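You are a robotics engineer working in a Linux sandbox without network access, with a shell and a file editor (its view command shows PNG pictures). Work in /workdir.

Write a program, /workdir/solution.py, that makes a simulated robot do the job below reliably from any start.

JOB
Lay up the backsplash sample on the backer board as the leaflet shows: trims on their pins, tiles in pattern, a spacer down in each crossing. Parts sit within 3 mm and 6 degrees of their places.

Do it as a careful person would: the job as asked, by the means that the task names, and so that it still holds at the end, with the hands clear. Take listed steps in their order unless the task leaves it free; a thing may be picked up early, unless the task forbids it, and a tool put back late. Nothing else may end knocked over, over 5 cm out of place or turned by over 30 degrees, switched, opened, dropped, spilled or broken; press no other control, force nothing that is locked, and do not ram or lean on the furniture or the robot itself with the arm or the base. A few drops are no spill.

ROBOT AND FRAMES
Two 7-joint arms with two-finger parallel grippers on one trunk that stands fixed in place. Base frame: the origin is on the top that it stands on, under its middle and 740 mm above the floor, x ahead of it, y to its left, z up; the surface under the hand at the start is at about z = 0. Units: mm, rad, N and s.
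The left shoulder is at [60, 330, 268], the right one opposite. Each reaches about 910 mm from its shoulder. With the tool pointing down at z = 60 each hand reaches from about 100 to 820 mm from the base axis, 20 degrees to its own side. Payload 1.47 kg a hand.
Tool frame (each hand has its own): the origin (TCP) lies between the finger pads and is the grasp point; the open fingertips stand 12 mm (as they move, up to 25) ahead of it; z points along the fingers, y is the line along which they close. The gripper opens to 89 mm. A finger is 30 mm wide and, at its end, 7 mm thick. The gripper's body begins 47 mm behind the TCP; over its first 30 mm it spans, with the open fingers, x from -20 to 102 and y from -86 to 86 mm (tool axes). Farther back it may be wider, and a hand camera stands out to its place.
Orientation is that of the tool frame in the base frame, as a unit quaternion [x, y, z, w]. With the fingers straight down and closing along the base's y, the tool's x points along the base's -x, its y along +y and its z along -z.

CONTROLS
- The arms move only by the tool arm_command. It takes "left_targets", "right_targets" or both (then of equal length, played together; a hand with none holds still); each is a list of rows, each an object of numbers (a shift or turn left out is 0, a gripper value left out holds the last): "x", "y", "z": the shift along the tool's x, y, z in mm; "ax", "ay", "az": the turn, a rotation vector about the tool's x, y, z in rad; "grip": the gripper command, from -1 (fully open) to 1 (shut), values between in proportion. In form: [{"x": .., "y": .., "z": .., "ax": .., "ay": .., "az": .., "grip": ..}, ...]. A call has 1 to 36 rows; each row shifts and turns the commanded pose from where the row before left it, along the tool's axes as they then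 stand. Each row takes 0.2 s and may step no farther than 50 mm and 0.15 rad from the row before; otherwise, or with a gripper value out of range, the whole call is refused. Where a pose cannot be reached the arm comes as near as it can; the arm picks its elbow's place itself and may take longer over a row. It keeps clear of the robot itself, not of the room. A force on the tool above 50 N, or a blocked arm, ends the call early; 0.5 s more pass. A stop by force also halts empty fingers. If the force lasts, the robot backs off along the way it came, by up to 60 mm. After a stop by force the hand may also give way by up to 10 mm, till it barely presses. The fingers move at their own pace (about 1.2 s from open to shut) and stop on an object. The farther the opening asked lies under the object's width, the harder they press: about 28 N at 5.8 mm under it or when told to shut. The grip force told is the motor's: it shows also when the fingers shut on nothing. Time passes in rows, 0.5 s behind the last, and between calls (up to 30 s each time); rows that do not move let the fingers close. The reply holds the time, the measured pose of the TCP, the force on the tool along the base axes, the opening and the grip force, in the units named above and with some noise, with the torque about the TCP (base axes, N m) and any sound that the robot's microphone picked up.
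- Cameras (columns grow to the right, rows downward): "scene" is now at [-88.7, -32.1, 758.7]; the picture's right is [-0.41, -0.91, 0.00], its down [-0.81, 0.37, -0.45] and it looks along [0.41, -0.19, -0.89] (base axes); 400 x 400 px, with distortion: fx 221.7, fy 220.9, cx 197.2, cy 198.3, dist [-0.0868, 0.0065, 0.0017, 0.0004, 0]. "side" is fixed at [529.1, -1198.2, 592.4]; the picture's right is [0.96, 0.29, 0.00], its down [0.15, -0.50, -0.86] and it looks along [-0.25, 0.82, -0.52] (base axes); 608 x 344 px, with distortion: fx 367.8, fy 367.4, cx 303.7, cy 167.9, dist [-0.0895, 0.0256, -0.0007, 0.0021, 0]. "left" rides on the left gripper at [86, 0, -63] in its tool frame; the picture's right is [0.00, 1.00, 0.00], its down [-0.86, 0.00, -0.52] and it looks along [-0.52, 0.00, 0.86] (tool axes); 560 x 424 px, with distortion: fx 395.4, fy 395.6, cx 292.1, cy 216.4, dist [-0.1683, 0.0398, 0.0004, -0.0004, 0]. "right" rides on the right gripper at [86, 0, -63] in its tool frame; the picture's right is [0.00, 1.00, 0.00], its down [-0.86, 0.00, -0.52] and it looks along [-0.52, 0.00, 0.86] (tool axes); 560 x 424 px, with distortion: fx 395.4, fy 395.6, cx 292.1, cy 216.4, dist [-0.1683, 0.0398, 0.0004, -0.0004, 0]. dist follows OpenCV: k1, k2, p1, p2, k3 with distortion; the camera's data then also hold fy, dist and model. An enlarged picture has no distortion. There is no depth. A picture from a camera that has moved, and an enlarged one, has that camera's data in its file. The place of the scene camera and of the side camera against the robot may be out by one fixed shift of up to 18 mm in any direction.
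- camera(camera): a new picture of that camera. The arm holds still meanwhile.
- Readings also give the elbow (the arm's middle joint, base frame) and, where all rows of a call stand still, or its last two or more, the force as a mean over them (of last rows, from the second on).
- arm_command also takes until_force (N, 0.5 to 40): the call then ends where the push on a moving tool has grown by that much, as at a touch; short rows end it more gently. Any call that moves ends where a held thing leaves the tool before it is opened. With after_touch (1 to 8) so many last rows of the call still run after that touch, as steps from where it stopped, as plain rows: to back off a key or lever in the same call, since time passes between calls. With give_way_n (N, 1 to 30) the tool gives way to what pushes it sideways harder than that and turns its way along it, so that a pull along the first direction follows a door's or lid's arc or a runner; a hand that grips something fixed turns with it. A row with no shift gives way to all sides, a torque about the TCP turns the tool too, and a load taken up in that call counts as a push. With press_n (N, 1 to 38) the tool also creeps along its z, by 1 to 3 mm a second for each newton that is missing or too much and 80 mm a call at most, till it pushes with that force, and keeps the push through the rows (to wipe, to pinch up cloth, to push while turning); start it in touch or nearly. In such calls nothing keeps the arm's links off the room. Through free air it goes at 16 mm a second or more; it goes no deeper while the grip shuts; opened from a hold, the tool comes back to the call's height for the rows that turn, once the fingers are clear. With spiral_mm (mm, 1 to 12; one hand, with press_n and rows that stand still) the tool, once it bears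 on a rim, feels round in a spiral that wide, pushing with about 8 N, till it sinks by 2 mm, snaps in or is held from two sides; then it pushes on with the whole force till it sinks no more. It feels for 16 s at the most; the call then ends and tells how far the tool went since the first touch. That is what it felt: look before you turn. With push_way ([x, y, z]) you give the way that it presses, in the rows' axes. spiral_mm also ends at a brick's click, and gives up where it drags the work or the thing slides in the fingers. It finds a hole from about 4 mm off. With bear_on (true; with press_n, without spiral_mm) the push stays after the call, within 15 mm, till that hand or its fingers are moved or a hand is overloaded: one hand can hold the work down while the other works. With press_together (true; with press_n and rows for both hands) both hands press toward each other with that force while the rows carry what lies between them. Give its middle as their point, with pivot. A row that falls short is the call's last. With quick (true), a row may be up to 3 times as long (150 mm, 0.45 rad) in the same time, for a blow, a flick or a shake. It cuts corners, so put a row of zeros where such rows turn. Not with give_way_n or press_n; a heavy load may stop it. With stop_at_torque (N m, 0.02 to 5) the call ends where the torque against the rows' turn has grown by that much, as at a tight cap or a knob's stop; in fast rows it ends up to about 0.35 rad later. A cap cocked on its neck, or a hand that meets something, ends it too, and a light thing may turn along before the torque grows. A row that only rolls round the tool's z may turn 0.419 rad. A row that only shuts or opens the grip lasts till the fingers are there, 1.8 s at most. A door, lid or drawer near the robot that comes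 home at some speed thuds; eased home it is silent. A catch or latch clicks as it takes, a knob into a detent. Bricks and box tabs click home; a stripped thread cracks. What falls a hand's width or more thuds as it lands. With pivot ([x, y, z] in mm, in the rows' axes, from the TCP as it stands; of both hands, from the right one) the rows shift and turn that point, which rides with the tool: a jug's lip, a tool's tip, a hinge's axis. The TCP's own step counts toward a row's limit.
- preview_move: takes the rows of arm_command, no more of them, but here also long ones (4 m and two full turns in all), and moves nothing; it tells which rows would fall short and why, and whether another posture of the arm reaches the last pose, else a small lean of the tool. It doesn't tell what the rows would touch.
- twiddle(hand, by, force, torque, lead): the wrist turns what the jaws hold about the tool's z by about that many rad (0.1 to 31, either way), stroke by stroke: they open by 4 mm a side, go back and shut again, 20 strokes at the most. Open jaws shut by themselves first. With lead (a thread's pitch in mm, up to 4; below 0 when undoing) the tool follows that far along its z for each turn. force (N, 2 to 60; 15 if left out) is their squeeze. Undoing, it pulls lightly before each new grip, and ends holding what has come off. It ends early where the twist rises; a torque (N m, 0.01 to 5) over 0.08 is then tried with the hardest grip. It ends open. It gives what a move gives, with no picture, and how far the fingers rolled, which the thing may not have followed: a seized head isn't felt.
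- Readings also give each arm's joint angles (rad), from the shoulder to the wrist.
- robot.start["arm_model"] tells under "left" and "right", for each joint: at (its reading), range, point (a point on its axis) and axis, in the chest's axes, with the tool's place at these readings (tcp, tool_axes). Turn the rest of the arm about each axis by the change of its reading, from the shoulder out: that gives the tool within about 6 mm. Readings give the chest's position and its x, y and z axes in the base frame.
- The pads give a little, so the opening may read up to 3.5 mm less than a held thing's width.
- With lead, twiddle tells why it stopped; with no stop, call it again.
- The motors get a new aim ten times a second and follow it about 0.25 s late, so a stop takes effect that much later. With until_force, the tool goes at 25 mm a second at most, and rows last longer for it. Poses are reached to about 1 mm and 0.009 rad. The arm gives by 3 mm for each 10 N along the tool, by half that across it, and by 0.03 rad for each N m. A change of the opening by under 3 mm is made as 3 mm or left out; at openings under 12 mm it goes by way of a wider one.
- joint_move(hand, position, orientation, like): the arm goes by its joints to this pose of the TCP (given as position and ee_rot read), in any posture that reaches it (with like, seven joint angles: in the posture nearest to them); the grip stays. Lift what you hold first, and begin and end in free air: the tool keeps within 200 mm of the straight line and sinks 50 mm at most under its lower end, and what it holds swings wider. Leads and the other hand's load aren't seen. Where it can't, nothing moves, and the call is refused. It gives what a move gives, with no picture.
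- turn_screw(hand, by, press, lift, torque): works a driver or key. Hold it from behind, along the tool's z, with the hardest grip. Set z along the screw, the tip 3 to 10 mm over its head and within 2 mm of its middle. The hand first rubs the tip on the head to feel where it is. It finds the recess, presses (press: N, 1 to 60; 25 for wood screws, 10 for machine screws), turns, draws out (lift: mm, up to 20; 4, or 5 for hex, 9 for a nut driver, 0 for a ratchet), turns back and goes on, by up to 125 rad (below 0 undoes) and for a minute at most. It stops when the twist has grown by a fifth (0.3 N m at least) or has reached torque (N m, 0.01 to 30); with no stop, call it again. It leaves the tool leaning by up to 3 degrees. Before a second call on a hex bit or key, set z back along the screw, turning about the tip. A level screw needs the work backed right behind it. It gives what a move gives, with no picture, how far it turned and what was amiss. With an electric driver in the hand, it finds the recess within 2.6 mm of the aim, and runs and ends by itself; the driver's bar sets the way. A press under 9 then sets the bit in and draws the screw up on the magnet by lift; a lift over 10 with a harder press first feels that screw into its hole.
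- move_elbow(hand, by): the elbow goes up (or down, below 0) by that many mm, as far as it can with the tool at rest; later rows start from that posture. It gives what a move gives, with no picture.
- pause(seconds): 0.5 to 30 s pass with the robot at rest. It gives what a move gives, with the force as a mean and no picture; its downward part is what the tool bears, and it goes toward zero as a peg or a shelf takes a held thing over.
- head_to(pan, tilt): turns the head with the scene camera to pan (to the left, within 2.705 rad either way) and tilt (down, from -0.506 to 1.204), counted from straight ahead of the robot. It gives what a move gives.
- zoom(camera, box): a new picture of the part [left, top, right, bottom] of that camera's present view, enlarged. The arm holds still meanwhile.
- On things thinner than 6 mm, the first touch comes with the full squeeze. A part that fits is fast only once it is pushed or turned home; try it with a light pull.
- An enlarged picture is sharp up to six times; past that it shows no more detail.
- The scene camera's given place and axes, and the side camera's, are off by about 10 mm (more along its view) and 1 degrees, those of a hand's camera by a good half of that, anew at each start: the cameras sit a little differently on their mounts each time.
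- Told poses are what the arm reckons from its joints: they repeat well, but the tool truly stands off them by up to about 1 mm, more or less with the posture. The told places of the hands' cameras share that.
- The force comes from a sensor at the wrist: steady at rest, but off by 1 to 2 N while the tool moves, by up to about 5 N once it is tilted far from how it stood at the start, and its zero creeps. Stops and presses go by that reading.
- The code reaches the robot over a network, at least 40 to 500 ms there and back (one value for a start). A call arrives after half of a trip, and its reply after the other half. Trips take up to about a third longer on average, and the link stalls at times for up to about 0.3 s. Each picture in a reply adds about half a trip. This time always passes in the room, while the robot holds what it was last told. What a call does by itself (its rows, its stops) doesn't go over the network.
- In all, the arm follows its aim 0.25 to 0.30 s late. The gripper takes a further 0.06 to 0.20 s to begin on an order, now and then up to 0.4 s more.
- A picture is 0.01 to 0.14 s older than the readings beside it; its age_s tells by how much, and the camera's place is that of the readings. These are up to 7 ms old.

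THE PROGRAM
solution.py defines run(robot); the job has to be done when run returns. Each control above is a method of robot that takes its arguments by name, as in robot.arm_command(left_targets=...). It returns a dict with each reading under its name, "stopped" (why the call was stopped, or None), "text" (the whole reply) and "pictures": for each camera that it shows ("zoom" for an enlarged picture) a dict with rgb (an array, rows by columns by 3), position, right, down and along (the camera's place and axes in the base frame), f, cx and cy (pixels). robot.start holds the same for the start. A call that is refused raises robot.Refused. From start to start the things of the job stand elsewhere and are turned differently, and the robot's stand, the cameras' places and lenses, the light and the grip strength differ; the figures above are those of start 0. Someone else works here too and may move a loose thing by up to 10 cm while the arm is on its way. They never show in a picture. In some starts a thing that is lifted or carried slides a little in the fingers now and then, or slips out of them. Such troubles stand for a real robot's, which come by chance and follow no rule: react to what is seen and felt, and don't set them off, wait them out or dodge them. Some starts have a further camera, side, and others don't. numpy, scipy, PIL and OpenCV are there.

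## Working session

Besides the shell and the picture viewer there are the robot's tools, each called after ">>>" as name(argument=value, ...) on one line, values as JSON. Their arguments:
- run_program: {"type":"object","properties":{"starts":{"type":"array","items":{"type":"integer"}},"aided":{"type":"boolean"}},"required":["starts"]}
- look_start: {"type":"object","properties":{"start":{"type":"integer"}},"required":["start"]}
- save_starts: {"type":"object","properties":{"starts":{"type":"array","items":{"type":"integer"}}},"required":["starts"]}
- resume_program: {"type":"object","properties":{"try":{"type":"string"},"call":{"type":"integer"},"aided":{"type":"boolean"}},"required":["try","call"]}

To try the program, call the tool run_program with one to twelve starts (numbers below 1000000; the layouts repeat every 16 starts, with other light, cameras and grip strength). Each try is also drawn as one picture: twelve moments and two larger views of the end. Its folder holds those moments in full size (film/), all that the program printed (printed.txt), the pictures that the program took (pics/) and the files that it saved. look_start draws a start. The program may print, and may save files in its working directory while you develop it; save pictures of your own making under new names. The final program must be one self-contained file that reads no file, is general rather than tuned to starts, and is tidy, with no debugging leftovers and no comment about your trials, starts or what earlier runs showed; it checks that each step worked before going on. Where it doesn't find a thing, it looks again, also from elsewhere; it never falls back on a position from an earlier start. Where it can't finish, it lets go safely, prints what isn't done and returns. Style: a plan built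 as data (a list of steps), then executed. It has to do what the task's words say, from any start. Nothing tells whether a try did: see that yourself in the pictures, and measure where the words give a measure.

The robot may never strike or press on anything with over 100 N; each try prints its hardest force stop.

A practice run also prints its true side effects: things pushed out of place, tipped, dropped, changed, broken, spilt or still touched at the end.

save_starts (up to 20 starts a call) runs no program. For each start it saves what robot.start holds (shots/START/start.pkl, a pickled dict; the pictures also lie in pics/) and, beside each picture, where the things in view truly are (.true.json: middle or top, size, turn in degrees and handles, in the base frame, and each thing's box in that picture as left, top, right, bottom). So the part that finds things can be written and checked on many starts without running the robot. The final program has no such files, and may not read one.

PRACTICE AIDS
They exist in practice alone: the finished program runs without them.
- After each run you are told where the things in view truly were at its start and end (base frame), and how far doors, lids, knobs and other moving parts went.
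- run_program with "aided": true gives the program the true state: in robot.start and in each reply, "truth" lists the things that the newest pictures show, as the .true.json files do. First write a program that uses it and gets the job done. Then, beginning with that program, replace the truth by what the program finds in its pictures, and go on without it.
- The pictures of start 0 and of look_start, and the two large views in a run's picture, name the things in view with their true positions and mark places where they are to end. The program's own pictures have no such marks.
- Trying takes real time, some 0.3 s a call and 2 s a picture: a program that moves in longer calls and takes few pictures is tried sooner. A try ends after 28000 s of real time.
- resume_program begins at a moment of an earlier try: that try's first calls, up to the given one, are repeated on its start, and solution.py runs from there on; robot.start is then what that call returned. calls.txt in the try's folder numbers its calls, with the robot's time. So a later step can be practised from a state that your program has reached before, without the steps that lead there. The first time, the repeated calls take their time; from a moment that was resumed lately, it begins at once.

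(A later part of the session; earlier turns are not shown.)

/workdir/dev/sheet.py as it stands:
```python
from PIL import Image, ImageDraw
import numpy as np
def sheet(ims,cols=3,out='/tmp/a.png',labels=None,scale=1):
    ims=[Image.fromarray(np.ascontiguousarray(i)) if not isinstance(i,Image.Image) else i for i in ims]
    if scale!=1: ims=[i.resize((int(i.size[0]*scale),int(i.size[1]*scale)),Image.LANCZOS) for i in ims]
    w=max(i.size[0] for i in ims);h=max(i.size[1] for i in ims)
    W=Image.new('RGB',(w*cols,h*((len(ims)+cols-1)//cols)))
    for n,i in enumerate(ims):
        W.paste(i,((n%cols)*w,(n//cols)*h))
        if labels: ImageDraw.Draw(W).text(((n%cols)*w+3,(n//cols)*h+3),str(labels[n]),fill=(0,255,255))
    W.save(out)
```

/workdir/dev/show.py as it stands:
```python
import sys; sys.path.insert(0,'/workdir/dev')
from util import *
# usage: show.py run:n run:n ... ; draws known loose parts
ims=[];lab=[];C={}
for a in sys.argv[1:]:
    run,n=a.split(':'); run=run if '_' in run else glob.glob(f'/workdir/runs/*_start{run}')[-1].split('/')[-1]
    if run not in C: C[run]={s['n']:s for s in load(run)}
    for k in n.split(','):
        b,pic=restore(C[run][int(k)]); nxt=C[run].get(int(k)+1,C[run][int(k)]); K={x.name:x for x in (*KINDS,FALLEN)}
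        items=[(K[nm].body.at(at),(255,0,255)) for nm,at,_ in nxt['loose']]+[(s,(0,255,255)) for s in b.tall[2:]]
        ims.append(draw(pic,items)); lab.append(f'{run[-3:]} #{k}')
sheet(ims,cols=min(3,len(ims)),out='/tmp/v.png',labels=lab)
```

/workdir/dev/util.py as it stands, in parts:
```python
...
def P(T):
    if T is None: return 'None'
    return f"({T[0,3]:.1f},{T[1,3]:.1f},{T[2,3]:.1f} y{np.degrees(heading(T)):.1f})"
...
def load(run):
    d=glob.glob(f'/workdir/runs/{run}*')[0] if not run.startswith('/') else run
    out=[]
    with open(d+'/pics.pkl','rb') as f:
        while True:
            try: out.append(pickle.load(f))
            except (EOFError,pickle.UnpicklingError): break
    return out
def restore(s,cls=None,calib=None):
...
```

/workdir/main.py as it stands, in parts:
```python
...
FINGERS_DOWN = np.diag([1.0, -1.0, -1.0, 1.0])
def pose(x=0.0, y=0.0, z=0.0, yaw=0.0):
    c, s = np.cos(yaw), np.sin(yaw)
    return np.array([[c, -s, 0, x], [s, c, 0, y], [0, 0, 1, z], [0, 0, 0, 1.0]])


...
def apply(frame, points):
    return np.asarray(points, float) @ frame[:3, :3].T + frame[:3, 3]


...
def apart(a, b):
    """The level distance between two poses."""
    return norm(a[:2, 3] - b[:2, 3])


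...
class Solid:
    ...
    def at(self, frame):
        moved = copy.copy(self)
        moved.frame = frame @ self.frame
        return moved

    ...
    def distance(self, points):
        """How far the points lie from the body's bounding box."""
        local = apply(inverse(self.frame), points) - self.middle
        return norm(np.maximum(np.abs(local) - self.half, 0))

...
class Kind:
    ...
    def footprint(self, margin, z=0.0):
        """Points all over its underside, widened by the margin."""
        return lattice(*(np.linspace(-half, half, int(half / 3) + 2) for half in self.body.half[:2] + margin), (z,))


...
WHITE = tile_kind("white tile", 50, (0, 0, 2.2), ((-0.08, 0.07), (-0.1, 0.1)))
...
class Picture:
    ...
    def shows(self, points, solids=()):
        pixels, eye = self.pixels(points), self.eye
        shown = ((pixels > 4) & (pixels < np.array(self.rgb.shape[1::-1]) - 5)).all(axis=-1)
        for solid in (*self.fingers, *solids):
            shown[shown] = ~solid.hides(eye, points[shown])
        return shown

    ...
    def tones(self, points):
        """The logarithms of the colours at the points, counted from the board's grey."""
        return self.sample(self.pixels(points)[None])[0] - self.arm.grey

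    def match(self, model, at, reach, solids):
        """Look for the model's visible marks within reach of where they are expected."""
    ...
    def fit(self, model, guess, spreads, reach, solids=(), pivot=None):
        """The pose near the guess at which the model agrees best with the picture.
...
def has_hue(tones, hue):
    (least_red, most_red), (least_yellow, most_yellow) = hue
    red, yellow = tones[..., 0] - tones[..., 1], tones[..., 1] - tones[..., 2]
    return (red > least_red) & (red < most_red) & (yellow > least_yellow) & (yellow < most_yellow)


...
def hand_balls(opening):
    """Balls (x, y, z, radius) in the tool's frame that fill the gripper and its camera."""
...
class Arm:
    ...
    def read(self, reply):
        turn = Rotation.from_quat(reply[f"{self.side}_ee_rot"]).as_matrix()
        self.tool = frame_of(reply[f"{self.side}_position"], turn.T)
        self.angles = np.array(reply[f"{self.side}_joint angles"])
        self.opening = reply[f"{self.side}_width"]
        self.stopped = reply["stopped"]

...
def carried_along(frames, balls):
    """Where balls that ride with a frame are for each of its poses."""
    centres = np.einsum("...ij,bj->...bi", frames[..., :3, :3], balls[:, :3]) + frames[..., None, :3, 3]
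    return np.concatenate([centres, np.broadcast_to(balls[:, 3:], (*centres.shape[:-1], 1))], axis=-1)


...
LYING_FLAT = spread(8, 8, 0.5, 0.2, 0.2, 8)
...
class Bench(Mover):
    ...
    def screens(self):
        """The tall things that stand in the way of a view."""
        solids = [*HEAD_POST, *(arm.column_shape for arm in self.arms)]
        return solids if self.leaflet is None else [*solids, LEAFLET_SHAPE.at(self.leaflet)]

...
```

View /tmp/v.png

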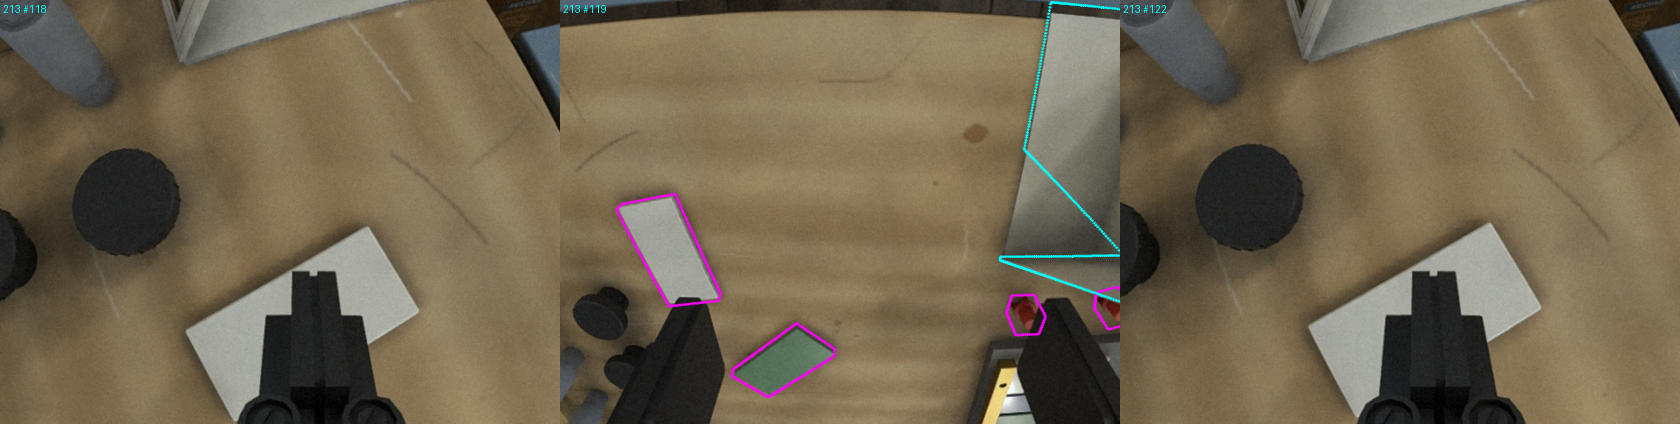

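```bash
cd /workdir && export OMP_NUM_THREADS=1 && cat > /tmp/t4.py <<'EOF'
import sys; sys.path.insert(0,'/workdir/dev')
from util import *
S={s['n']:s for s in load('020_start213')}
for n in (118,122):
    b,pic=restore(S[n]); part=[p for p in b.loose if p.at[0,3]>850][0]
    f=pic.fit(WHITE.model,part.at,LYING_FLAT,7,b.screens())
    face=apply(f.at,WHITE.footprint(-4,9)); sh=pic.shows(face)
    print(f.hits,f.match.in_view,f.pinning,P(f.at),sh.mean(),has_hue(pic.tones(face[sh]),WHITE.hue).mean())
EOF
python3 /tmp/t4.py; for a in "210 120 135" "210 470 500" "212 600 615" "212 815 845" "221 515 527" "221 835 870"; do set -- $a; echo "--- $a"; V=1 W=190 dev/L 020_start$1 $2 $3 | grep -v "fit_board\|picture"; done
```

```text
61 61 25 (900.5,-227.7,-0.8 y100.8) 0.2716049382716049 1.0
65 65 25 (900.7,-227.7,-0.4 y100.8) 0.30864197530864196 1.0
--- 210 120 135
[ 120.3 c64] . arm_c r 1 (346.8,-569.0,99.7 y0.8) w 27.5 F [0.1, -0.2, 0.0] 
[ 120.3 c65] enter 24 routes -> right cost 2.3 (346.5,-569.1,100.0 y0.7) (346.5,-569.1,26.8 y0.7) (346.5,-569.1,71.8 y0.7) (319.2,-39.2,71.8 y-1.2) (319.2,-39.2,53.8 y-1.2) (319.2,-39.2,38.8
[ 121.5 c66] . arm_c r 2 (346.3,-568.9,55.2 y0.7) w 27.5 F [0.0, -0.3, 0.1] 
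[ 121.5 c67] note wanted (341.5,-569.2,0.0 y-179.4) #19 green:4 white:5 blue :3 trim:2 space:6
[ 124.4 c68] . arm_c r 10 (346.3,-569.1,27.1 y0.7) w 27.5 F [0.0, -0.2, 0.1] {'until_force': 5} 
[ 124.4 c68] feel_down by 28.0 short 0.3
[ 125.7 c69] . arm_c r 1 (346.3,-569.1,27.2 y0.7) w 16.0 F [0.1, -0.3, 0.1] 
[ 125.7 c69] pick_up trim (341.5,-569.2,0.0 y-179.4) hold (-5.0,0.0,27.2 y180.0) w 16.0
[ 127.4 c70] . arm_c r 26 (366.1,-547.4,71.8 y0.2) w 9.2 F [0.1, -0.5, -0.1] STOP stopped in row 6 (right hand): the held thing left the tool; the commanded pose is now the measured one 
[ 127.4 c70] SETBACK the right hand did not get where it was sent
[ 128.3 c71] . arm_c r 1 (366.2,-547.7,100.1 y0.2) w 9.2 F [-0.1, -0.2, 0.0] 
[ 129.9 c72] . arm_c r 4 (385.0,-570.9,200.2 y-30.5) w 88.7 F [-0.2, -0.3, 0.1] 
[ 129.9 c72] enter 250 routes -> right cost -11.9 (386.1,-570.7,200.0 y-30.0)
[ 129.9 c73] note #20 green:4 white:5 blue :2 trim:2 space:6
[ 131.9 c74] . arm_c r 4 (346.8,-552.0,99.8 y-8.0) w 28.1 F [0.1, -0.2, 0.0] 
[ 131.9 c75] enter 48 routes -> right cost 2.2 (347.2,-552.1,100.0 y-7.9) (347.2,-552.1,26.8 y-7.9) (347.2,-552.1,71.8 y-7.9) (319.2,-39.2,71.8 y-1.2) (319.2,-39.2,53.8 y-1.2) (319.2,-39.2,3
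[ 131.9 c76] note wanted (342.2,-551.2,0.0 y172.2) #21 green:4 white:5 blue :2 trim:2 space:6
[ 133.5 c77] . arm_c r 1 (346.9,-551.9,100.1 y-8.1) w 28.1 F [0.1, -0.2, 0.0] 
[ 133.5 c78] enter 24 routes -> right cost 2.2 (347.2,-551.8,100.0 y-7.8) (347.2,-551.8,26.8 y-7.8) (347.2,-551.8,71.8 y-7.8) (319.2,-39.2,71.8 y-1.2) (319.2,-39.2,53.8 y-1.2) (319.2,-39.2,3
[ 134.8 c79] . arm_c r 2 (346.9,-551.2,54.3 y-8.1) w 28.1 F [-0.1, -0.2, 0.1] 
[ 134.8 c80] note wanted (342.2,-551.2,0.0 y172.1) #22 green:4 white:5 blue :2 trim:2 space:6
--- 210 470 500
[ 470.3 c366] . arm_c r 1 (368.2,-318.7,40.7 y89.0) w 13.9 F [0.4, -0.5, -0.1] {'until_force': 6} 
[ 470.3 c367] gauge #88 blue liner (108.8,31.1,12.0 y0.1) 51/52 pin11
[ 471.4 c368] . arm_c r 1 (367.1,-319.3,40.6 y89.0) w 13.9 F [0.8, -0.3, -0.3] {'until_force': 6} 
[ 471.4 c369] gauge #89 blue liner (109.0,30.0,12.0 y0.1) 51/52 pin11
[ 472.7 c370] . arm_c r 2 (369.7,-318.4,75.4 y89.0) w 13.9 F [0.4, -0.4, -0.4] 
[ 473.9 c371] . arm_c r 2 (336.1,-334.0,77.3 y88.8) w 13.9 F [0.4, -0.8, -0.3] 
[ 473.9 c371] enter 3 routes -> right cost 0.0 (335.7,-333.2,78.0 y88.8)
[ 473.9 c372] gauge #90 blue liner (109.2,29.8,12.0 y-0.0) 62/67 pin12
[ 475.6 c373] . arm_c r 1 (335.9,-318.9,78.9 y88.8) w 0.0 F [0.3, -0.6, -0.2] 
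[ 475.6 c374] enter 120 routes -> right cost 0.0 (335.3,-318.2,78.6 y88.8) (335.3,-318.2,48.6 y88.8) (336.0,-317.2,48.6 y88.8)
[ 475.6 c374] drag blue liner [-0.97 0.67] (335.3,-318.2,48.6 y88.8)
[ 476.6 c375] . arm_c r 1 (336.6,-318.9,53.1 y88.9) w 0.0 F [0.1, -0.6, 0.0] 
[ 478.1 c376] . arm_c r 5 (336.1,-318.4,46.0 y88.8) w 0.0 F [-0.8, -0.2, 4.0] {'until_force': 3} STOP stopped in row 4 (right hand): the force on the tool changed by as much as was asked; th
[ 478.1 c376] feel_down by 12.0 short 5.4
[ 479.0 c377] . arm_c r 1 (337.0,-317.7,45.7 y88.8) w 0.0 F [-1.0, -1.4, 2.9] {'press_n': 4} 
[ 479.9 c378] . arm_c r 1 (335.9,-317.5,77.2 y88.8) w 0.0 F [0.5, -0.5, -0.1] 
[ 480.8 c379] . arm_c r 1 (336.5,-333.7,78.6 y88.9) w 0.0 F [0.3, -0.2, -0.1] 
[ 480.8 c379] enter 3 routes -> right cost 0.0 (335.7,-333.2,78.0 y88.8)
[ 480.8 c380] gauge #91 blue liner (108.7,30.7,12.0 y-0.0) 68/72 pin11
[ 480.8 c380] finish ----- right blue liner of row 3
[ 480.8 c380] lay ===== right blue liner of row 3: (108.7,30.7,12.0 y-0.0) misfit 0.52
[ 480.8 c380] enter 0 routes -> NONE
[ 480.8 c380] move_aside -> False
[ 480.8 c380] drag_clear -> False
[ 480.8 c380] SETBACK no blue liner can be brought to its place
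[ 481.9 c381] . arm_c r 1 (336.2,-333.5,100.2 y88.9) w 0.0 F [0.4, -0.6, -0.2] 
[ 483.7 c382] . arm_c r 5 (401.1,-313.7,200.2 y59.9) w 88.7 F [0.4, -0.4, -0.3] 
[ 483.7 c382] enter 249 routes -> right cost -11.9 (399.8,-313.7,200.0 y60.0)
[ 483.7 c383] note #92 green:1 white:2 blue :0 trim:0 space:6
[ 485.8 c384] . arm_c r 4 (390.4,-219.3,200.1 y90.2 tilt-0.1,0.6) w 88.7 F [0.3, -0.5, -0.3] 
[ 485.8 c384] enter 250 routes -> right cost -12.0 (389.8,-220.4,200.0 y90.0)
[ 485.8 c385] note #93 green:1 white:2 blue :0 trim:0 space:6
[ 489.0 c386] . joint r 0 (177.6,123.5,315.1 y120.0) w 88.7 F [0.4, -0.5, -0.3] dq 0.08 
[ 489.0 c386] enter 246 routes -> right cost -12.0 (177.7,123.1,315.0 y120.0)
[ 489.0 c387] measure ODD #94 fallen spacer (108.9,-224.0,0.0 y-24.0)
[ 489.0 c387] note #94 green:1 white:2 blue :0 trim:0 space:6
[ 492.6 c388] . joint r 0 (476.1,-239.0,318.4 y14.8) w 88.7 F [0.3, -0.5, -0.5] dq 0.01 
[ 495.4 c389] . joint r 0 (302.9,-626.7,314.5 y-89.8) w 88.7 F [0.4, -0.5, -0.2] dq 0.02 
[ 495.4 c389] enter 250 routes -> right cost -12.0 (302.7,-626.9,315.0 y-90.0)
[ 495.4 c390] note #95 green:1 white:2 blue :1 trim:0 space:6
[ 498.0 c391] . joint r 0 (412.3,-389.1,240.8 y-29.8) w 88.7 F [0.1, -0.4, -0.4] dq 0.01 
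--- 212 600 615
[ 600.6 c489] . arm_c r 1 (399.5,-396.4,50.6 y91.0 tilt-0.4,-0.9) w 50.0 F [-0.2, 0.0, -0.8] 
[ 602.6 c490] . arm_c r 6 (400.1,-395.7,38.5 y91.0 tilt-0.3,-0.8) w 50.0 F [-0.3, -0.3, 0.9] {'until_force': 4} STOP stopped in row 6 (right hand): the force on the tool changed by as much a
[ 602.6 c490] feel_down by 15.0 short 3.5
[ 603.4 c491] . arm_c r 1 (400.1,-398.2,38.9 y91.0 tilt-0.4,-0.9) w 50.0 F [-0.4, -0.3, -0.8] 
[ 604.3 c492] . arm_c r 1 (399.8,-398.4,38.7 y91.0 tilt-0.4,-0.9) w 50.0 F [-0.3, -0.1, -0.4] 
[ 605.3 c493] . arm_c r 1 (399.3,-399.3,38.8 y91.0 tilt-0.4,-0.9) w 54.4 F [-0.1, 0.1, 0.4] 
[ 606.1 c494] . arm_c r 1 (399.3,-399.5,62.6 y91.1 tilt-0.1,-1.1) w 54.4 F [0.1, -0.1, 0.0] 
[ 606.1 c495] gauge #113 white tile (108.4,88.3,12.0 y0.7) 105/107 pin35
[ 607.4 c496] . arm_c r 2 (444.6,-397.1,59.7 y90.6) w 14.4 F [-0.1, -0.2, 0.2] 
[ 607.4 c497] enter 4 routes -> right cost 0.0 (445.2,-397.5,60.5 y90.4) (445.2,-397.5,40.5 y90.4) (430.6,-397.6,40.5 y90.4)
[ 609.5 c498] . arm_c r 7 (445.8,-396.4,44.3 y90.6) w 14.4 F [-0.6, 0.0, 0.4] {'until_force': 5} STOP stopped in row 7 (right hand): the force on the tool changed by as much as was asked; th
[ 609.5 c498] feel_down by 20.0 short 3.8
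[ 609.5 c498] SETBACK a finger met something on its way down
[ 610.6 c499] . arm_c r 2 (445.2,-397.8,100.2 y90.6) w 14.4 F [0.0, 0.2, 0.2] 
[ 612.5 c500] . arm_c r 1 (445.3,-397.7,99.8 y90.6) w 88.6 F [-0.1, 0.2, 0.1] 
[ 614.4 c501] . joint r 0 (355.3,-381.9,299.9 y90.6) w 88.6 F [0.1, 0.0, 0.0] dq 0.08 
--- 212 815 845
[ 815.8 c661] . arm_c r 1 (362.3,-235.0,62.9 y-0.5) w 14.0 F [-0.2, 0.5, 0.7] 
[ 818.0 c662] . arm_c r 6 (362.5,-235.1,50.6 y-0.5) w 14.0 F [-0.5, 0.1, 1.3] {'until_force': 7} STOP stopped in row 6 (right hand): the force on the tool changed by as much as was asked; th
[ 818.0 c662] feel_down by 15.0 short 2.8
[ 819.5 c663] . arm_c r 1 (362.5,-235.1,50.6 y-0.5) w 18.0 F [-0.5, 0.0, 0.6] 
[ 820.4 c664] . arm_c r 1 (361.8,-235.0,74.3 y-0.5) w 18.0 F [-0.3, 0.5, 0.0] 
[ 820.4 c665] gauge #153 spacer (-55.1,49.6,12.0 y-4.1) 46/52 pin26
[ 820.4 c665] finish ----- left spacer over row 3
[ 820.4 c665] lay ===== left spacer over row 3: (-55.1,49.6,12.0 y-4.1) misfit 1.65
[ 820.4 c665] enter 0 routes -> NONE
[ 820.4 c665] move_aside -> False
[ 820.4 c665] drag_clear -> False
[ 820.4 c665] SETBACK no spacer can be brought to its place
[ 821.5 c666] . arm_c r 1 (362.0,-235.2,99.9 y-0.5) w 18.0 F [-0.4, -0.1, 0.1] 
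[ 823.0 c667] . arm_c r 4 (381.7,-258.6,199.9 y-29.9) w 88.9 F [-0.3, 0.2, 0.2] 
[ 823.0 c667] enter 250 routes -> right cost -11.9 (381.8,-258.3,200.0 y-30.0)
[ 823.0 c668] note #154 green:0 white:0 blue :0 trim:0 space:0
[ 824.8 c669] . arm_c r 4 (445.6,-214.0,199.5 y0.1) w 88.9 F [-0.6, 0.2, 0.5] 
[ 824.8 c669] enter 250 routes -> right cost -12.0 (445.1,-215.0,200.0 y0.0)
[ 824.8 c670] note #155 green:0 white:0 blue :0 trim:0 space:0
[ 827.2 c671] . arm_c r 4 (492.1,-124.3,199.6 y30.0) w 88.9 F [-0.2, 0.5, 0.5] 
[ 827.2 c671] enter 228 routes -> right cost -12.0 (491.8,-125.0,200.0 y30.0)
[ 827.2 c672] note #156 green:0 white:0 blue :0 trim:0 space:0
[ 829.5 c673] . joint r 0 (168.6,96.7,314.9 y120.4) w 88.9 F [-0.6, 0.5, 0.6] dq 0.05 
[ 829.5 c673] enter 246 routes -> right cost -12.0 (170.2,96.5,315.0 y120.0)
[ 829.5 c674] note #157 green:0 white:0 blue :0 trim:0 space:1
[ 832.4 c675] . joint r 0 (335.5,-288.1,169.8 y0.0) w 88.9 F [-0.4, 0.2, 0.6] dq 0.00 
[ 832.4 c675] enter 250 routes -> right cost -12.0 (335.5,-288.1,170.0 y0.0)
[ 832.4 c676] note #158 green:0 white:0 blue :0 trim:0 space:1
[ 834.5 c677] . arm_c r 3 (408.6,-288.4,169.7 y0.1) w 88.9 F [-0.6, 0.7, 0.5] 
[ 834.5 c677] enter 250 routes -> right cost -12.0 (408.8,-288.1,170.0 y0.0)
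[ 834.5 c678] note #159 green:0 white:0 blue :0 trim:0 space:1
[ 836.6 c679] . arm_c r 3 (372.2,-364.8,170.0 y0.1) w 88.9 F [-0.5, 0.5, 0.5] 
[ 836.6 c679] enter 250 routes -> right cost -12.0 (372.8,-364.8,170.0 y0.0)
[ 836.6 c680] note #160 green:0 white:0 blue :0 trim:0 space:1
[ 836.6 c680] doubtful_steps DOUBT [] [cpu 1.93]
[ 839.2 c681] . arm_c r 1 (372.3,-364.7,169.9 y0.1) w 25.9 F [-0.4, 0.6, 0.5] 
[ 841.9 c682] . joint r 0 (456.7,84.9,100.6 y91.0) w 25.9 F [-0.2, 0.2, 0.4] dq 0.03 
[ 841.9 c683] enter 192 routes -> right cost 1.5 (456.1,85.9,100.0 y91.1) (456.1,85.9,37.1 y91.1) (456.1,85.9,82.1 y91.1) (361.3,-344.1,82.1 y90.4) (361.3,-344.1,64.1 y90.4) (361.3,-344.1,49
[ 841.9 c684] note wanted (455.7,85.3,0.0 y93.9) #161 green:0 white:0 blue :0 trim:0 space:1
[ 844.0 c685] . arm_c r 1 (456.2,85.5,100.0 y93.8) w 25.9 F [-0.3, 0.1, 0.5] 
[ 844.0 c686] enter 192 routes -> right cost 1.5 (455.7,85.3,100.0 y93.9) (455.7,85.3,37.1 y93.9) (455.7,85.3,82.1 y93.9) (361.3,-344.1,82.1 y90.4) (361.3,-344.1,64.1 y90.4) (361.3,-344.1,49
--- 221 515 527
[ 515.8 c415] . joint r 0 (378.9,-60.1,134.7 y144.6 tilt-2.8,-5.5) w 61.4 F [-0.6, 0.5, 0.6] dq 0.02 
[ 517.4 c416] . joint r 0 (261.4,167.5,99.8 y-164.4) w 61.4 F [-0.7, 0.8, 0.8] dq 0.01 
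[ 517.4 c417] enter 64 routes -> right cost 1.7 (261.7,168.3,100.0 y-164.7) (261.7,168.3,24.1 y-164.7) (261.7,168.3,69.1 y-164.7) (400.4,-182.2,69.1 y-90.3) (400.4,-182.2,51.1 y-90.3) (400.4
[ 517.4 c418] note wanted (259.8,167.9,0.0 y14.6) #99 green:1 white:2 blue :0 trim:0 space:5
[ 519.4 c419] . arm_c r 1 (259.3,168.0,99.4 y-165.3) w 61.4 F [-0.5, 0.7, 0.5] 
[ 519.4 c420] enter 32 routes -> right cost 1.7 (259.8,167.9,100.0 y-165.4) (259.8,167.9,24.1 y-165.4) (259.8,167.9,69.1 y-165.4) (400.4,-182.2,69.1 y-90.3) (400.4,-182.2,51.1 y-90.3) (400.4
[ 520.5 c421] . arm_c r 2 (259.5,168.1,51.8 y-165.3) w 61.4 F [-0.6, 0.5, 0.9] 
[ 520.5 c422] note wanted (258.8,167.9,0.0 y14.7) #100 green:1 white:2 blue :0 trim:0 space:5
[ 521.5 c423] . arm_c r 1 (258.5,168.1,51.7 y-165.3) w 61.4 F [-0.7, 0.6, 0.6] 
[ 524.1 c424] . arm_c r 10 (258.4,168.5,29.5 y-165.3) w 62.2 F [-0.9, 0.1, 1.6] {'until_force': 5} STOP stopped in row 10 (right hand): the force on the tool changed by as much as was asked;
[ 524.1 c424] feel_down by 28.0 short 5.4
[ 524.1 c424] SETBACK a finger met something on its way down
[ 525.1 c425] . arm_c r 2 (258.7,167.0,99.8 y-165.3) w 61.4 F [-0.8, 0.4, 0.4] 
[ 526.4 c426] . arm_c r 1 (258.8,167.5,100.1 y-165.3) w 88.8 F [-0.7, 0.4, 0.6] 
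--- 221 835 870
[ 835.4 c695] . arm_c r 14 (363.0,-237.0,82.4 y89.5) w 14.1 F [-0.8, 0.6, 0.6] 
[ 836.7 c696] . arm_c r 1 (362.4,-237.0,64.1 y89.5) w 14.1 F [-0.8, 0.5, 0.8] {'until_force': 10} 
[ 836.7 c697] in_hand #156 hold (-0.4,-0.2,37.6 y89.8) 41/44 pin28
[ 836.7 c697] line_up goal (362.3,-235.9,50.0 y89.8) from (362.4,-237.0,64.1 y89.5)
[ 837.8 c698] . arm_c r 1 (362.2,-235.6,62.3 y89.5) w 14.1 F [-0.8, 0.7, 0.8] 
[ 839.9 c699] . arm_c r 6 (362.6,-235.6,50.2 y89.5) w 14.1 F [-0.9, 0.7, 1.0] {'until_force': 7} STOP stopped in row 6 (right hand): the force on the tool changed by as much as was asked; th
[ 839.9 c699] feel_down by 15.0 short 3.2
[ 840.9 c700] . arm_c r 1 (362.4,-235.7,50.1 y89.8) w 17.8 F [-0.9, 0.7, 0.8] 
[ 841.7 c701] . arm_c r 1 (361.6,-236.0,73.6 y89.8) w 17.8 F [-0.8, 0.7, 0.3] 
[ 841.7 c702] gauge #157 spacer (-52.9,50.6,12.0 y2.5) 53/59 pin34
[ 841.7 c702] finish ----- left spacer over row 3
[ 841.7 c702] lay ===== left spacer over row 3: (-52.9,50.6,12.0 y2.5) misfit 1.01
[ 841.7 c702] move_aside -> False
[ 845.1 c703] . arm_c r 1 (362.2,-235.9,100.6 y89.8) w 17.8 F [-0.5, 0.7, 0.9] 
[ 846.4 c704] . arm_c r 1 (362.2,-235.9,100.4 y89.8) w 0.0 F [-0.6, 0.5, 0.7] 
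[ 848.7 c705] . joint r 0 (472.0,-431.7,111.8 y96.8) w 0.0 F [-0.8, 0.4, 1.0] dq 0.12 
[ 848.7 c706] enter 279 routes -> right cost 0.0 (472.1,-433.2,111.6 y96.8) (472.1,-433.2,51.6 y96.8) (460.1,-334.0,51.6 y96.8)
[ 848.7 c707] SETBACK the fallen spacer is not where it was
[ 852.2 c708] . arm_c r 1 (472.5,-433.4,111.9 y96.6) w 88.8 F [-1.0, 0.2, 0.8] 
[ 855.4 c709] . joint r 0 (336.7,-287.0,170.1 y0.3) w 88.8 F [-0.9, 0.5, 0.9] dq 0.01 
[ 855.4 c709] enter 250 routes -> right cost -12.0 (336.5,-287.4,170.0 y0.0)
[ 855.4 c710] note #159 green:0 white:0 blue :0 trim:0 space:1
[ 857.4 c711] . arm_c r 3 (336.6,-364.8,170.0 y-0.2) w 88.8 F [-0.9, 0.6, 0.9] 
[ 857.4 c711] enter 244 routes -> right cost -10.0 (336.5,-364.1,170.0 y0.0)
[ 857.4 c712] note #160 green:0 white:0 blue :0 trim:0 space:1
[ 857.4 c712] doubtful_steps DOUBT [] [cpu 1.30]
[ 860.0 c713] . arm_c r 1 (336.3,-364.2,169.8 y-0.1) w 25.5 F [-0.6, 0.5, 0.9] 
[ 862.0 c714] . joint r 0 (472.5,-435.2,100.1 y52.3) w 25.5 F [-0.7, 0.5, 0.8] dq 0.06 
[ 862.0 c715] enter 192 routes -> right cost 0.5 (472.6,-434.8,100.0 y52.4) (472.6,-434.8,37.1 y52.4) (472.6,-434.8,82.1 y52.4) (361.5,-344.3,82.1 y44.7) (361.5,-344.3,64.1 y44.7) (361.5,-34
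[ 862.0 c716] note wanted (473.0,-434.8,0.0 y7.5) #161 green:0 white:0 blue :0 trim:0 space:1
[ 863.3 c717] . arm_c r 1 (472.4,-435.1,100.6 y52.4) w 25.5 F [-1.0, 0.5, 0.8] 
[ 863.3 c718] enter 192 routes -> right cost 0.5 (473.0,-434.8,100.0 y52.5) (473.0,-434.8,37.1 y52.5) (473.0,-434.8,82.1 y52.5) (361.5,-344.3,82.1 y44.7) (361.5,-344.3,64.1 y44.7) (361.5,-34
[ 864.2 c719] . arm_c r 1 (472.9,-434.7,65.3 y52.4) w 25.5 F [-0.8, 0.8, 0.7] 
[ 864.2 c720] note wanted (472.3,-434.2,0.0 y7.2) #162 green:0 white:0 blue :0 trim:0 space:1
[ 867.1 c721] . arm_c r 10 (473.2,-435.4,37.2 y52.4) w 25.5 F [-0.7, 0.2, 0.9] {'until_force': 5} 
[ 867.1 c721] feel_down by 28.0 short 0.1
[ 868.9 c722] . arm_c r 1 (473.3,-435.4,37.3 y52.4) w 14.1 F [-0.7, 0.4, 0.9] 
[ 868.9 c722] pick_up spacer (472.3,-434.2,0.0 y7.2) hold (0.0,0.0,37.3 y45.0) w 14.1
```

```bash
cd /workdir && export OMP_NUM_THREADS=1 && cat > dev/lost.py <<'EOF'
import sys; sys.path.insert(0,'/workdir/dev')
from util import *
for run in sys.argv[1:]:
    S=load(run); log=open(glob.glob(f'/workdir/runs/{run}*')[0]+'/log.txt',errors='ignore').read()
    for a,b in zip(S,S[1:]):
        gone=[(n,at,d) for n,at,d in a['loose'] if not any(apart(at,x)<25 for _,x,_ in b['loose'])]
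        for n,at,d in gone:
            if apart(at,a['tool'])>40 or a['tool'][2,3]>85: print(run,a['n'],n,P(at),'seen %.0f'%d,'tool',P(a['tool']),'w',a['opening'])
EOF
python3 dev/lost.py 020_start209 020_start210 020_start212 020_start213 020_start221 020_start223 017_start214 017_start215 | grep -v "tile (900" ; python3 dev/show.py 020_start212:113,114,115 020_start221:100,101,102
```

```text
020_start209 48 white tile (242.7,-298.2,12.0 y-89.7) seen inf tool (287.7,-245.3,77.8 y-179.7) w 0.0
020_start209 132 spacer (467.7,-102.7,0.0 y0.5) seen 455 tool (222.5,-225.9,169.5 y180.0) w 88.8
020_start209 132 spacer (481.6,-173.2,0.0 y87.1) seen 498 tool (222.5,-225.9,169.5 y180.0) w 88.8
020_start209 136 spacer (468.3,-103.6,0.0 y0.2) seen 352 tool (411.7,-29.9,201.3 y149.7) w 88.8
020_start210 20 blue liner (107.6,-459.2,0.0 y86.3) seen 492 tool (385.0,-570.9,200.2 y-30.5) w 88.7
020_start210 96 spacer (108.9,-224.0,0.0 y66.0) seen 561 tool (331.4,-167.8,170.1 y30.0) w 88.7
020_start210 136 spacer (482.4,-170.7,0.0 y88.7) seen 249 tool (474.0,-43.2,64.6 y36.7) w 25.7
020_start212 55 green tile (241.4,-290.9,12.0 y-89.5) seen inf tool (285.4,-238.9,78.1 y-179.5) w 0.0
020_start212 56 green tile (348.2,55.3,0.0 y88.1) seen 191 tool (348.2,55.1,100.5 y-92.1) w 61.6
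020_start212 151 spacer (455.1,85.0,0.0 y2.6) seen 184 tool (537.7,6.2,66.4 y19.3) w 25.9
020_start213 18 trim (38.5,-217.0,0.0 y26.2) seen 494 tool (38.2,-218.3,101.7 y56.3) w 0.0
020_start213 24 trim (-3.0,171.4,0.0 y55.9) seen 511 tool (-2.3,171.1,99.8 y145.9) w 0.0
020_start213 84 spacer (309.1,-169.8,0.0 y-56.8) seen 582 tool (423.4,84.1,169.7 y90.2) w 88.8
020_start213 108 white tile (787.7,85.5,0.0 y170.4) seen 239 tool (788.6,84.5,98.8 y-9.8) w 0.0
020_start213 118 white tile (901.3,-227.1,0.0 y100.5) seen 598 tool (892.1,-225.1,96.8 y-19.3) w 0.0
020_start213 122 white tile (899.1,-226.2,0.0 y100.6) seen 362 tool (890.4,-223.5,96.5 y-19.2) w 0.0
020_start213 131 white tile (899.6,-227.2,0.0 y100.3) seen 360 tool (891.5,-224.1,97.5 y-19.8) w 0.0
020_start213 135 white tile (899.8,-226.0,0.0 y100.7) seen 363 tool (891.5,-223.6,96.8 y-19.5) w 0.0
020_start213 140 white tile (899.8,-225.2,0.0 y100.7) seen 364 tool (891.0,-221.9,96.8 y-19.4) w 0.0
020_start213 144 white tile (902.5,-226.3,0.0 y100.5) seen 361 tool (893.9,-224.0,96.2 y-19.7) w 0.0
020_start221 51 green tile (242.3,-289.6,12.0 y-90.3) seen inf tool (287.8,-238.0,79.0 y179.7) w 14.4
020_start221 76 spacer (472.7,-434.9,0.0 y7.2) seen 278 tool (365.8,-571.4,100.2 y-72.5) w 45.9
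020_start221 114 white tile (258.8,167.9,0.0 y14.7) seen 151 tool (258.8,167.3,99.9 y14.6) w 61.4
020_start223 56 green tile (240.7,-294.0,12.0 y-88.6) seen inf tool (284.3,-241.2,79.9 y-179.0) w 0.0
020_start223 100 blue liner (77.7,-435.4,0.0 y162.6) seen 427 tool (74.6,-444.0,97.2 y73.0) w 0.0
020_start223 125 white tile (82.3,-214.9,0.0 y18.1) seen 357 tool (80.8,-215.0,98.4 y18.1) w 0.0
017_start214 17 spacer (223.4,-446.8,0.0 y25.4) seen 407 tool (362.0,-606.7,99.5 y1.9) w 28.0
017_start214 41 white tile (243.9,-289.7,12.0 y-90.5) seen inf tool (289.8,-238.0,78.0 y179.7) w 14.4
017_start214 111 white tile (13.4,133.6,0.0 y102.0) seen 536 tool (11.9,133.6,99.0 y12.2) w 0.0
017_start214 122 green tile (177.3,135.3,0.0 y95.2) seen 176 tool (177.8,134.8,99.8 y95.2) w 61.2
017_start215 76 white tile (276.8,-380.8,14.5 y81.0) seen 281 tool (299.7,-384.7,170.3 y30.0) w 88.8
```

View /tmp/v.png

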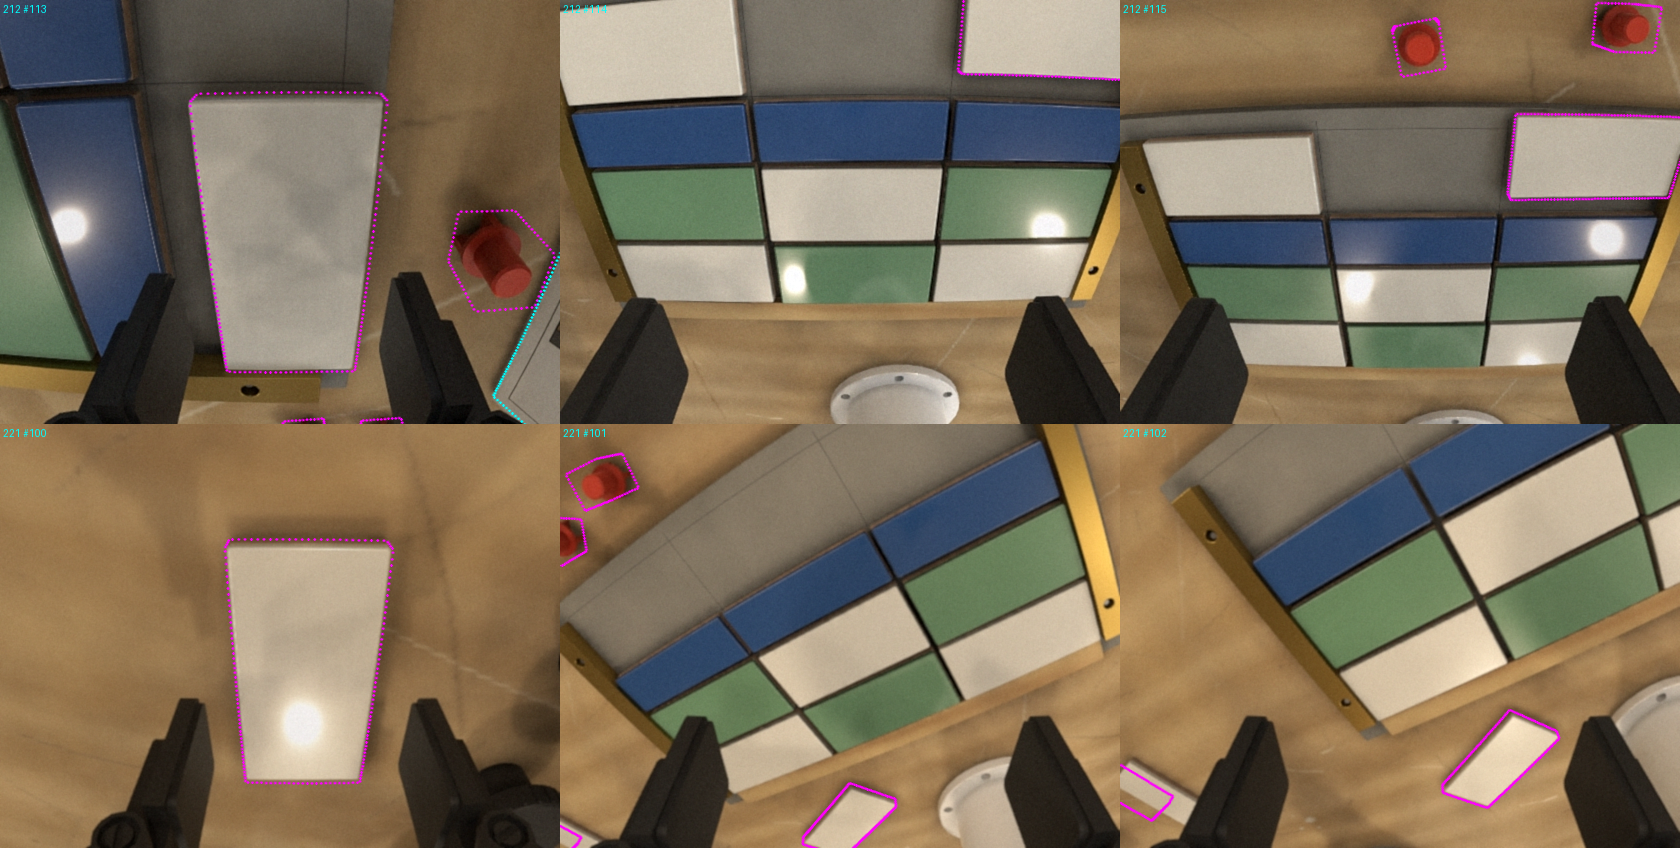

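```bash
cd /workdir && export OMP_NUM_THREADS=1 && cat > /tmp/t4.py <<'EOF'
import sys; sys.path.insert(0,'/workdir/dev')
from util import *
S={s['n']:s for s in load('020_start212')}
for n in (113,116,117,125):
    b,pic=restore(S[n]); print(n,[(p.kind.name,P(p.at),int(p.seen_from)) for p in b.loose if apart(p.at,pose(445,-397))<90])
b,pic=restore(S[113])
T=pose(445.8,-396.4,44.3,np.radians(90.6))@FINGERS_DOWN
H=carried_along(T[None],hand_balls(14.4))[0]
for s in b.tall[2:]+[p.solid for p in b.loose if apart(p.at,T)<90]:
    d=s.distance(H[:,:3])-H[:,3]; print(P(s.frame),d.min().round(1),hand_balls(14.4)[d.argmin()])
print(P(b.leaflet))
EOF
python3 /tmp/t4.py; V=1 W=200 dev/L 020_start212 620 660 | grep -v fit_board
```

```text
[ 621.6 c505] . arm_c r 3 (408.2,-287.9,169.7 y-0.1) w 88.6 F [-0.5, -0.1, 0.1] 
[ 621.6 c505] enter 250 routes -> right cost -10.8 (408.8,-288.1,170.0 y0.0)
[ 621.6 c506] picture #115 right
[ 621.6 c506] measure ODD #115 white tile (399.2,-399.7,12.0 y-88.8)
[ 621.6 c506] note #115 green:1 white:1 blue :0 trim:0 space:6
[ 623.7 c507] . arm_c r 3 (371.4,-364.8,170.3 y-0.1) w 88.6 F [-0.3, 0.2, -0.2] 
[ 623.7 c507] enter 250 routes -> right cost -12.0 (372.8,-364.8,170.0 y0.0)
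[ 623.7 c508] picture #116 right
[ 623.7 c508] measure ODD #116 white tile (399.6,-398.3,12.0 y-88.9)
[ 623.7 c508] note #116 green:1 white:1 blue :0 trim:0 space:6
[ 623.7 c508] doubtful_steps DOUBT [] [cpu 1.75]
[ 627.1 c509] . joint r 0 (388.8,-414.0,77.8 y90.4) w 88.6 F [-0.3, 0.2, 0.2] dq 0.01 
[ 627.1 c509] enter 3 routes -> right cost 0.0 (388.9,-414.0,78.0 y90.4)
[ 627.1 c510] picture #117 right
[ 627.1 c510] gauge #117 white tile (108.6,88.5,12.0 y0.8) 105/106 pin35
[ 629.1 c511] . arm_c r 3 (444.2,-397.1,60.9 y90.3) w 13.7 F [-0.3, 0.0, 0.1] 
[ 629.1 c512] enter 4 routes -> right cost 0.0 (445.3,-398.0,60.5 y90.3) (445.3,-398.0,40.5 y90.3) (430.4,-398.0,40.5 y90.3)
[ 631.3 c513] . arm_c r 7 (444.5,-397.5,40.8 y90.3) w 13.7 F [0.0, -0.1, 0.3] {'until_force': 5} 
[ 631.3 c513] feel_down by 20.0 short 0.3
[ 632.9 c514] . arm_c r 5 (429.8,-398.0,41.2 y90.3) w 13.7 F [-0.2, 0.1, -0.1] {'until_force': 6} 
[ 632.9 c515] picture #118 right
[ 632.9 c515] gauge #118 white tile (108.0,78.7,12.0 y0.0) 61/62 pin17
[ 633.9 c516] . arm_c r 1 (428.1,-398.4,41.1 y90.3) w 13.7 F [-0.2, 0.1, -0.1] {'until_force': 6} 
[ 633.9 c517] picture #119 right
[ 633.9 c517] gauge #119 white tile (108.0,77.0,12.0 y0.1) 61/62 pin17
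[ 635.1 c518] . arm_c r 2 (430.4,-397.8,75.2 y90.3) w 13.7 F [-0.4, -0.2, 0.0] 
[ 637.0 c519] . arm_c r 2 (389.2,-414.3,77.9 y90.2) w 13.7 F [-0.2, 0.2, 0.0] 
[ 637.0 c519] enter 3 routes -> right cost 0.0 (388.9,-414.0,78.0 y90.4)
[ 637.0 c520] picture #120 right
[ 637.0 c520] gauge #120 white tile (108.4,77.0,12.0 y0.1) 79/81 pin23
[ 637.0 c520] finish ----- right white tile of row 4
[ 637.0 c520] lay ===== right white tile of row 4: (108.4,77.0,12.0 y0.1) misfit 0.38
[ 638.0 c521] . arm_c r 1 (389.2,-414.0,100.4 y90.2) w 13.7 F [-0.1, -0.4, 0.4] 
[ 639.7 c522] . arm_c r 1 (389.2,-414.0,100.2 y90.2) w 61.9 F [-0.1, -0.1, 0.2] 
[ 641.6 c523] . joint r 0 (351.0,-404.5,370.9 y90.2) w 61.9 F [-0.3, 0.1, 0.1] dq 0.01 
[ 644.7 c524] . joint r 0 (457.7,181.0,100.4 y37.2) w 61.9 F [-0.5, -0.1, 0.4] dq 0.02 
[ 644.7 c525] enter 32 routes -> right cost 1.9 (457.6,180.8,100.0 y37.0) (457.6,180.8,24.1 y37.0) (457.6,180.8,69.1 y37.0) (399.0,-289.8,69.1 y90.4) (399.0,-289.8,51.1 y90.4) (399.0,-289.8,36.1 y90.4
[ 644.7 c526] picture #121 right
[ 644.7 c526] note wanted (458.6,181.2,0.0 y37.0) #121 green:1 white:0 blue :0 trim:0 space:6
[ 645.9 c527] . arm_c r 1 (459.3,181.2,100.1 y37.0) w 61.9 F [-0.3, 0.0, 0.1] 
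[ 645.9 c528] enter 32 routes -> right cost 1.9 (458.6,181.2,100.0 y37.0) (458.6,181.2,24.1 y37.0) (458.6,181.2,69.1 y37.0) (399.0,-289.8,69.1 y90.4) (399.0,-289.8,51.1 y90.4) (399.0,-289.8,36.1 y90.4
[ 647.0 c529] . arm_c r 2 (458.8,181.1,52.2 y37.1) w 61.9 F [-0.3, -0.1, 0.5] 
[ 647.0 c530] picture #122 right
[ 647.0 c530] note wanted (458.4,181.3,0.0 y37.0) #122 green:1 white:0 blue :0 trim:0 space:6
[ 649.9 c531] . arm_c r 10 (458.9,181.2,24.6 y37.1) w 61.9 F [-0.4, 0.0, 0.3] {'until_force': 5} 
[ 649.9 c531] feel_down by 28.0 short 0.5
[ 651.7 c532] . arm_c r 1 (458.9,181.2,24.7 y37.1) w 50.0 F [-1.1, -0.4, 0.7] 
[ 651.7 c532] pick_up green tile (458.4,181.3,0.0 y37.0) hold (0.0,0.0,24.7 y-0.0) w 50.0
[ 657.3 c533] . arm_c r 25 (399.0,-289.8,69.4 y90.4) w 50.0 F [-0.3, 0.3, -0.5] 
[ 658.6 c534] . arm_c r 1 (399.0,-290.2,51.6 y90.3) w 50.0 F [-0.2, 0.6, -0.6] {'until_force': 10} 
[ 658.6 c535] picture #123 right
[ 658.6 c535] in_hand #123 hold (-0.4,-0.6,25.1 y0.1) 57/63 pin17
[ 658.6 c535] line_up goal (399.3,-290.2,37.7 y90.9) from (399.0,-290.2,51.6 y90.3)
[ 659.7 c536] . arm_c r 1 (400.0,-290.7,50.0 y90.8) w 50.0 F [-0.4, -0.1, -0.6] Traceback (most recent call last):
  File "/tmp/t4.py", line 5, in <module>
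    b,pic=restore(S[n]); print(n,[(p.kind.name,P(p.at),int(p.seen_from)) for p in b.loose if apart(p.at,pose(445,-397))<90])
                                                       ~~~^^^^^^^^^^^^^
OverflowError: cannot convert float infinity to integer
```

```bash
cd /workdir && export OMP_NUM_THREADS=1 && sed -i 's/int(p.seen_from)/round(p.seen_from,0)/' /tmp/t4.py && python3 /tmp/t4.py
```

```text
113 [('spacer', '(472.4,-399.8,0.0 y92.6)', np.float64(329.0)), ('white tile', '(399.8,-398.0,12.0 y-89.6)', inf)]
116 [('spacer', '(473.2,-400.6,0.0 y93.1)', np.float64(252.0)), ('white tile', '(399.2,-399.7,12.0 y-88.8)', np.float64(257.0))]
117 [('spacer', '(473.2,-400.6,0.0 y93.1)', np.float64(252.0)), ('white tile', '(399.6,-398.3,12.0 y-88.9)', np.float64(222.0))]
125 [('spacer', '(473.2,-400.6,0.0 y93.1)', np.float64(252.0))]
(584.4,-289.8,130.1 y-89.6) 52.5 [  0.    20.2  -22.44  19.  ]
(659.4,-289.3,0.2 y-89.6) 104.4 [   0.   22. -105.   38.]
(472.4,-399.8,0.0 y92.6) 0.2 [ 3.   11.2  21.56  4.  ]
(399.8,-398.0,12.0 y-89.6) 6.0 [  9.   -11.2   21.56   4.  ]
(509.4,-290.4,0.1 y-89.6)
```

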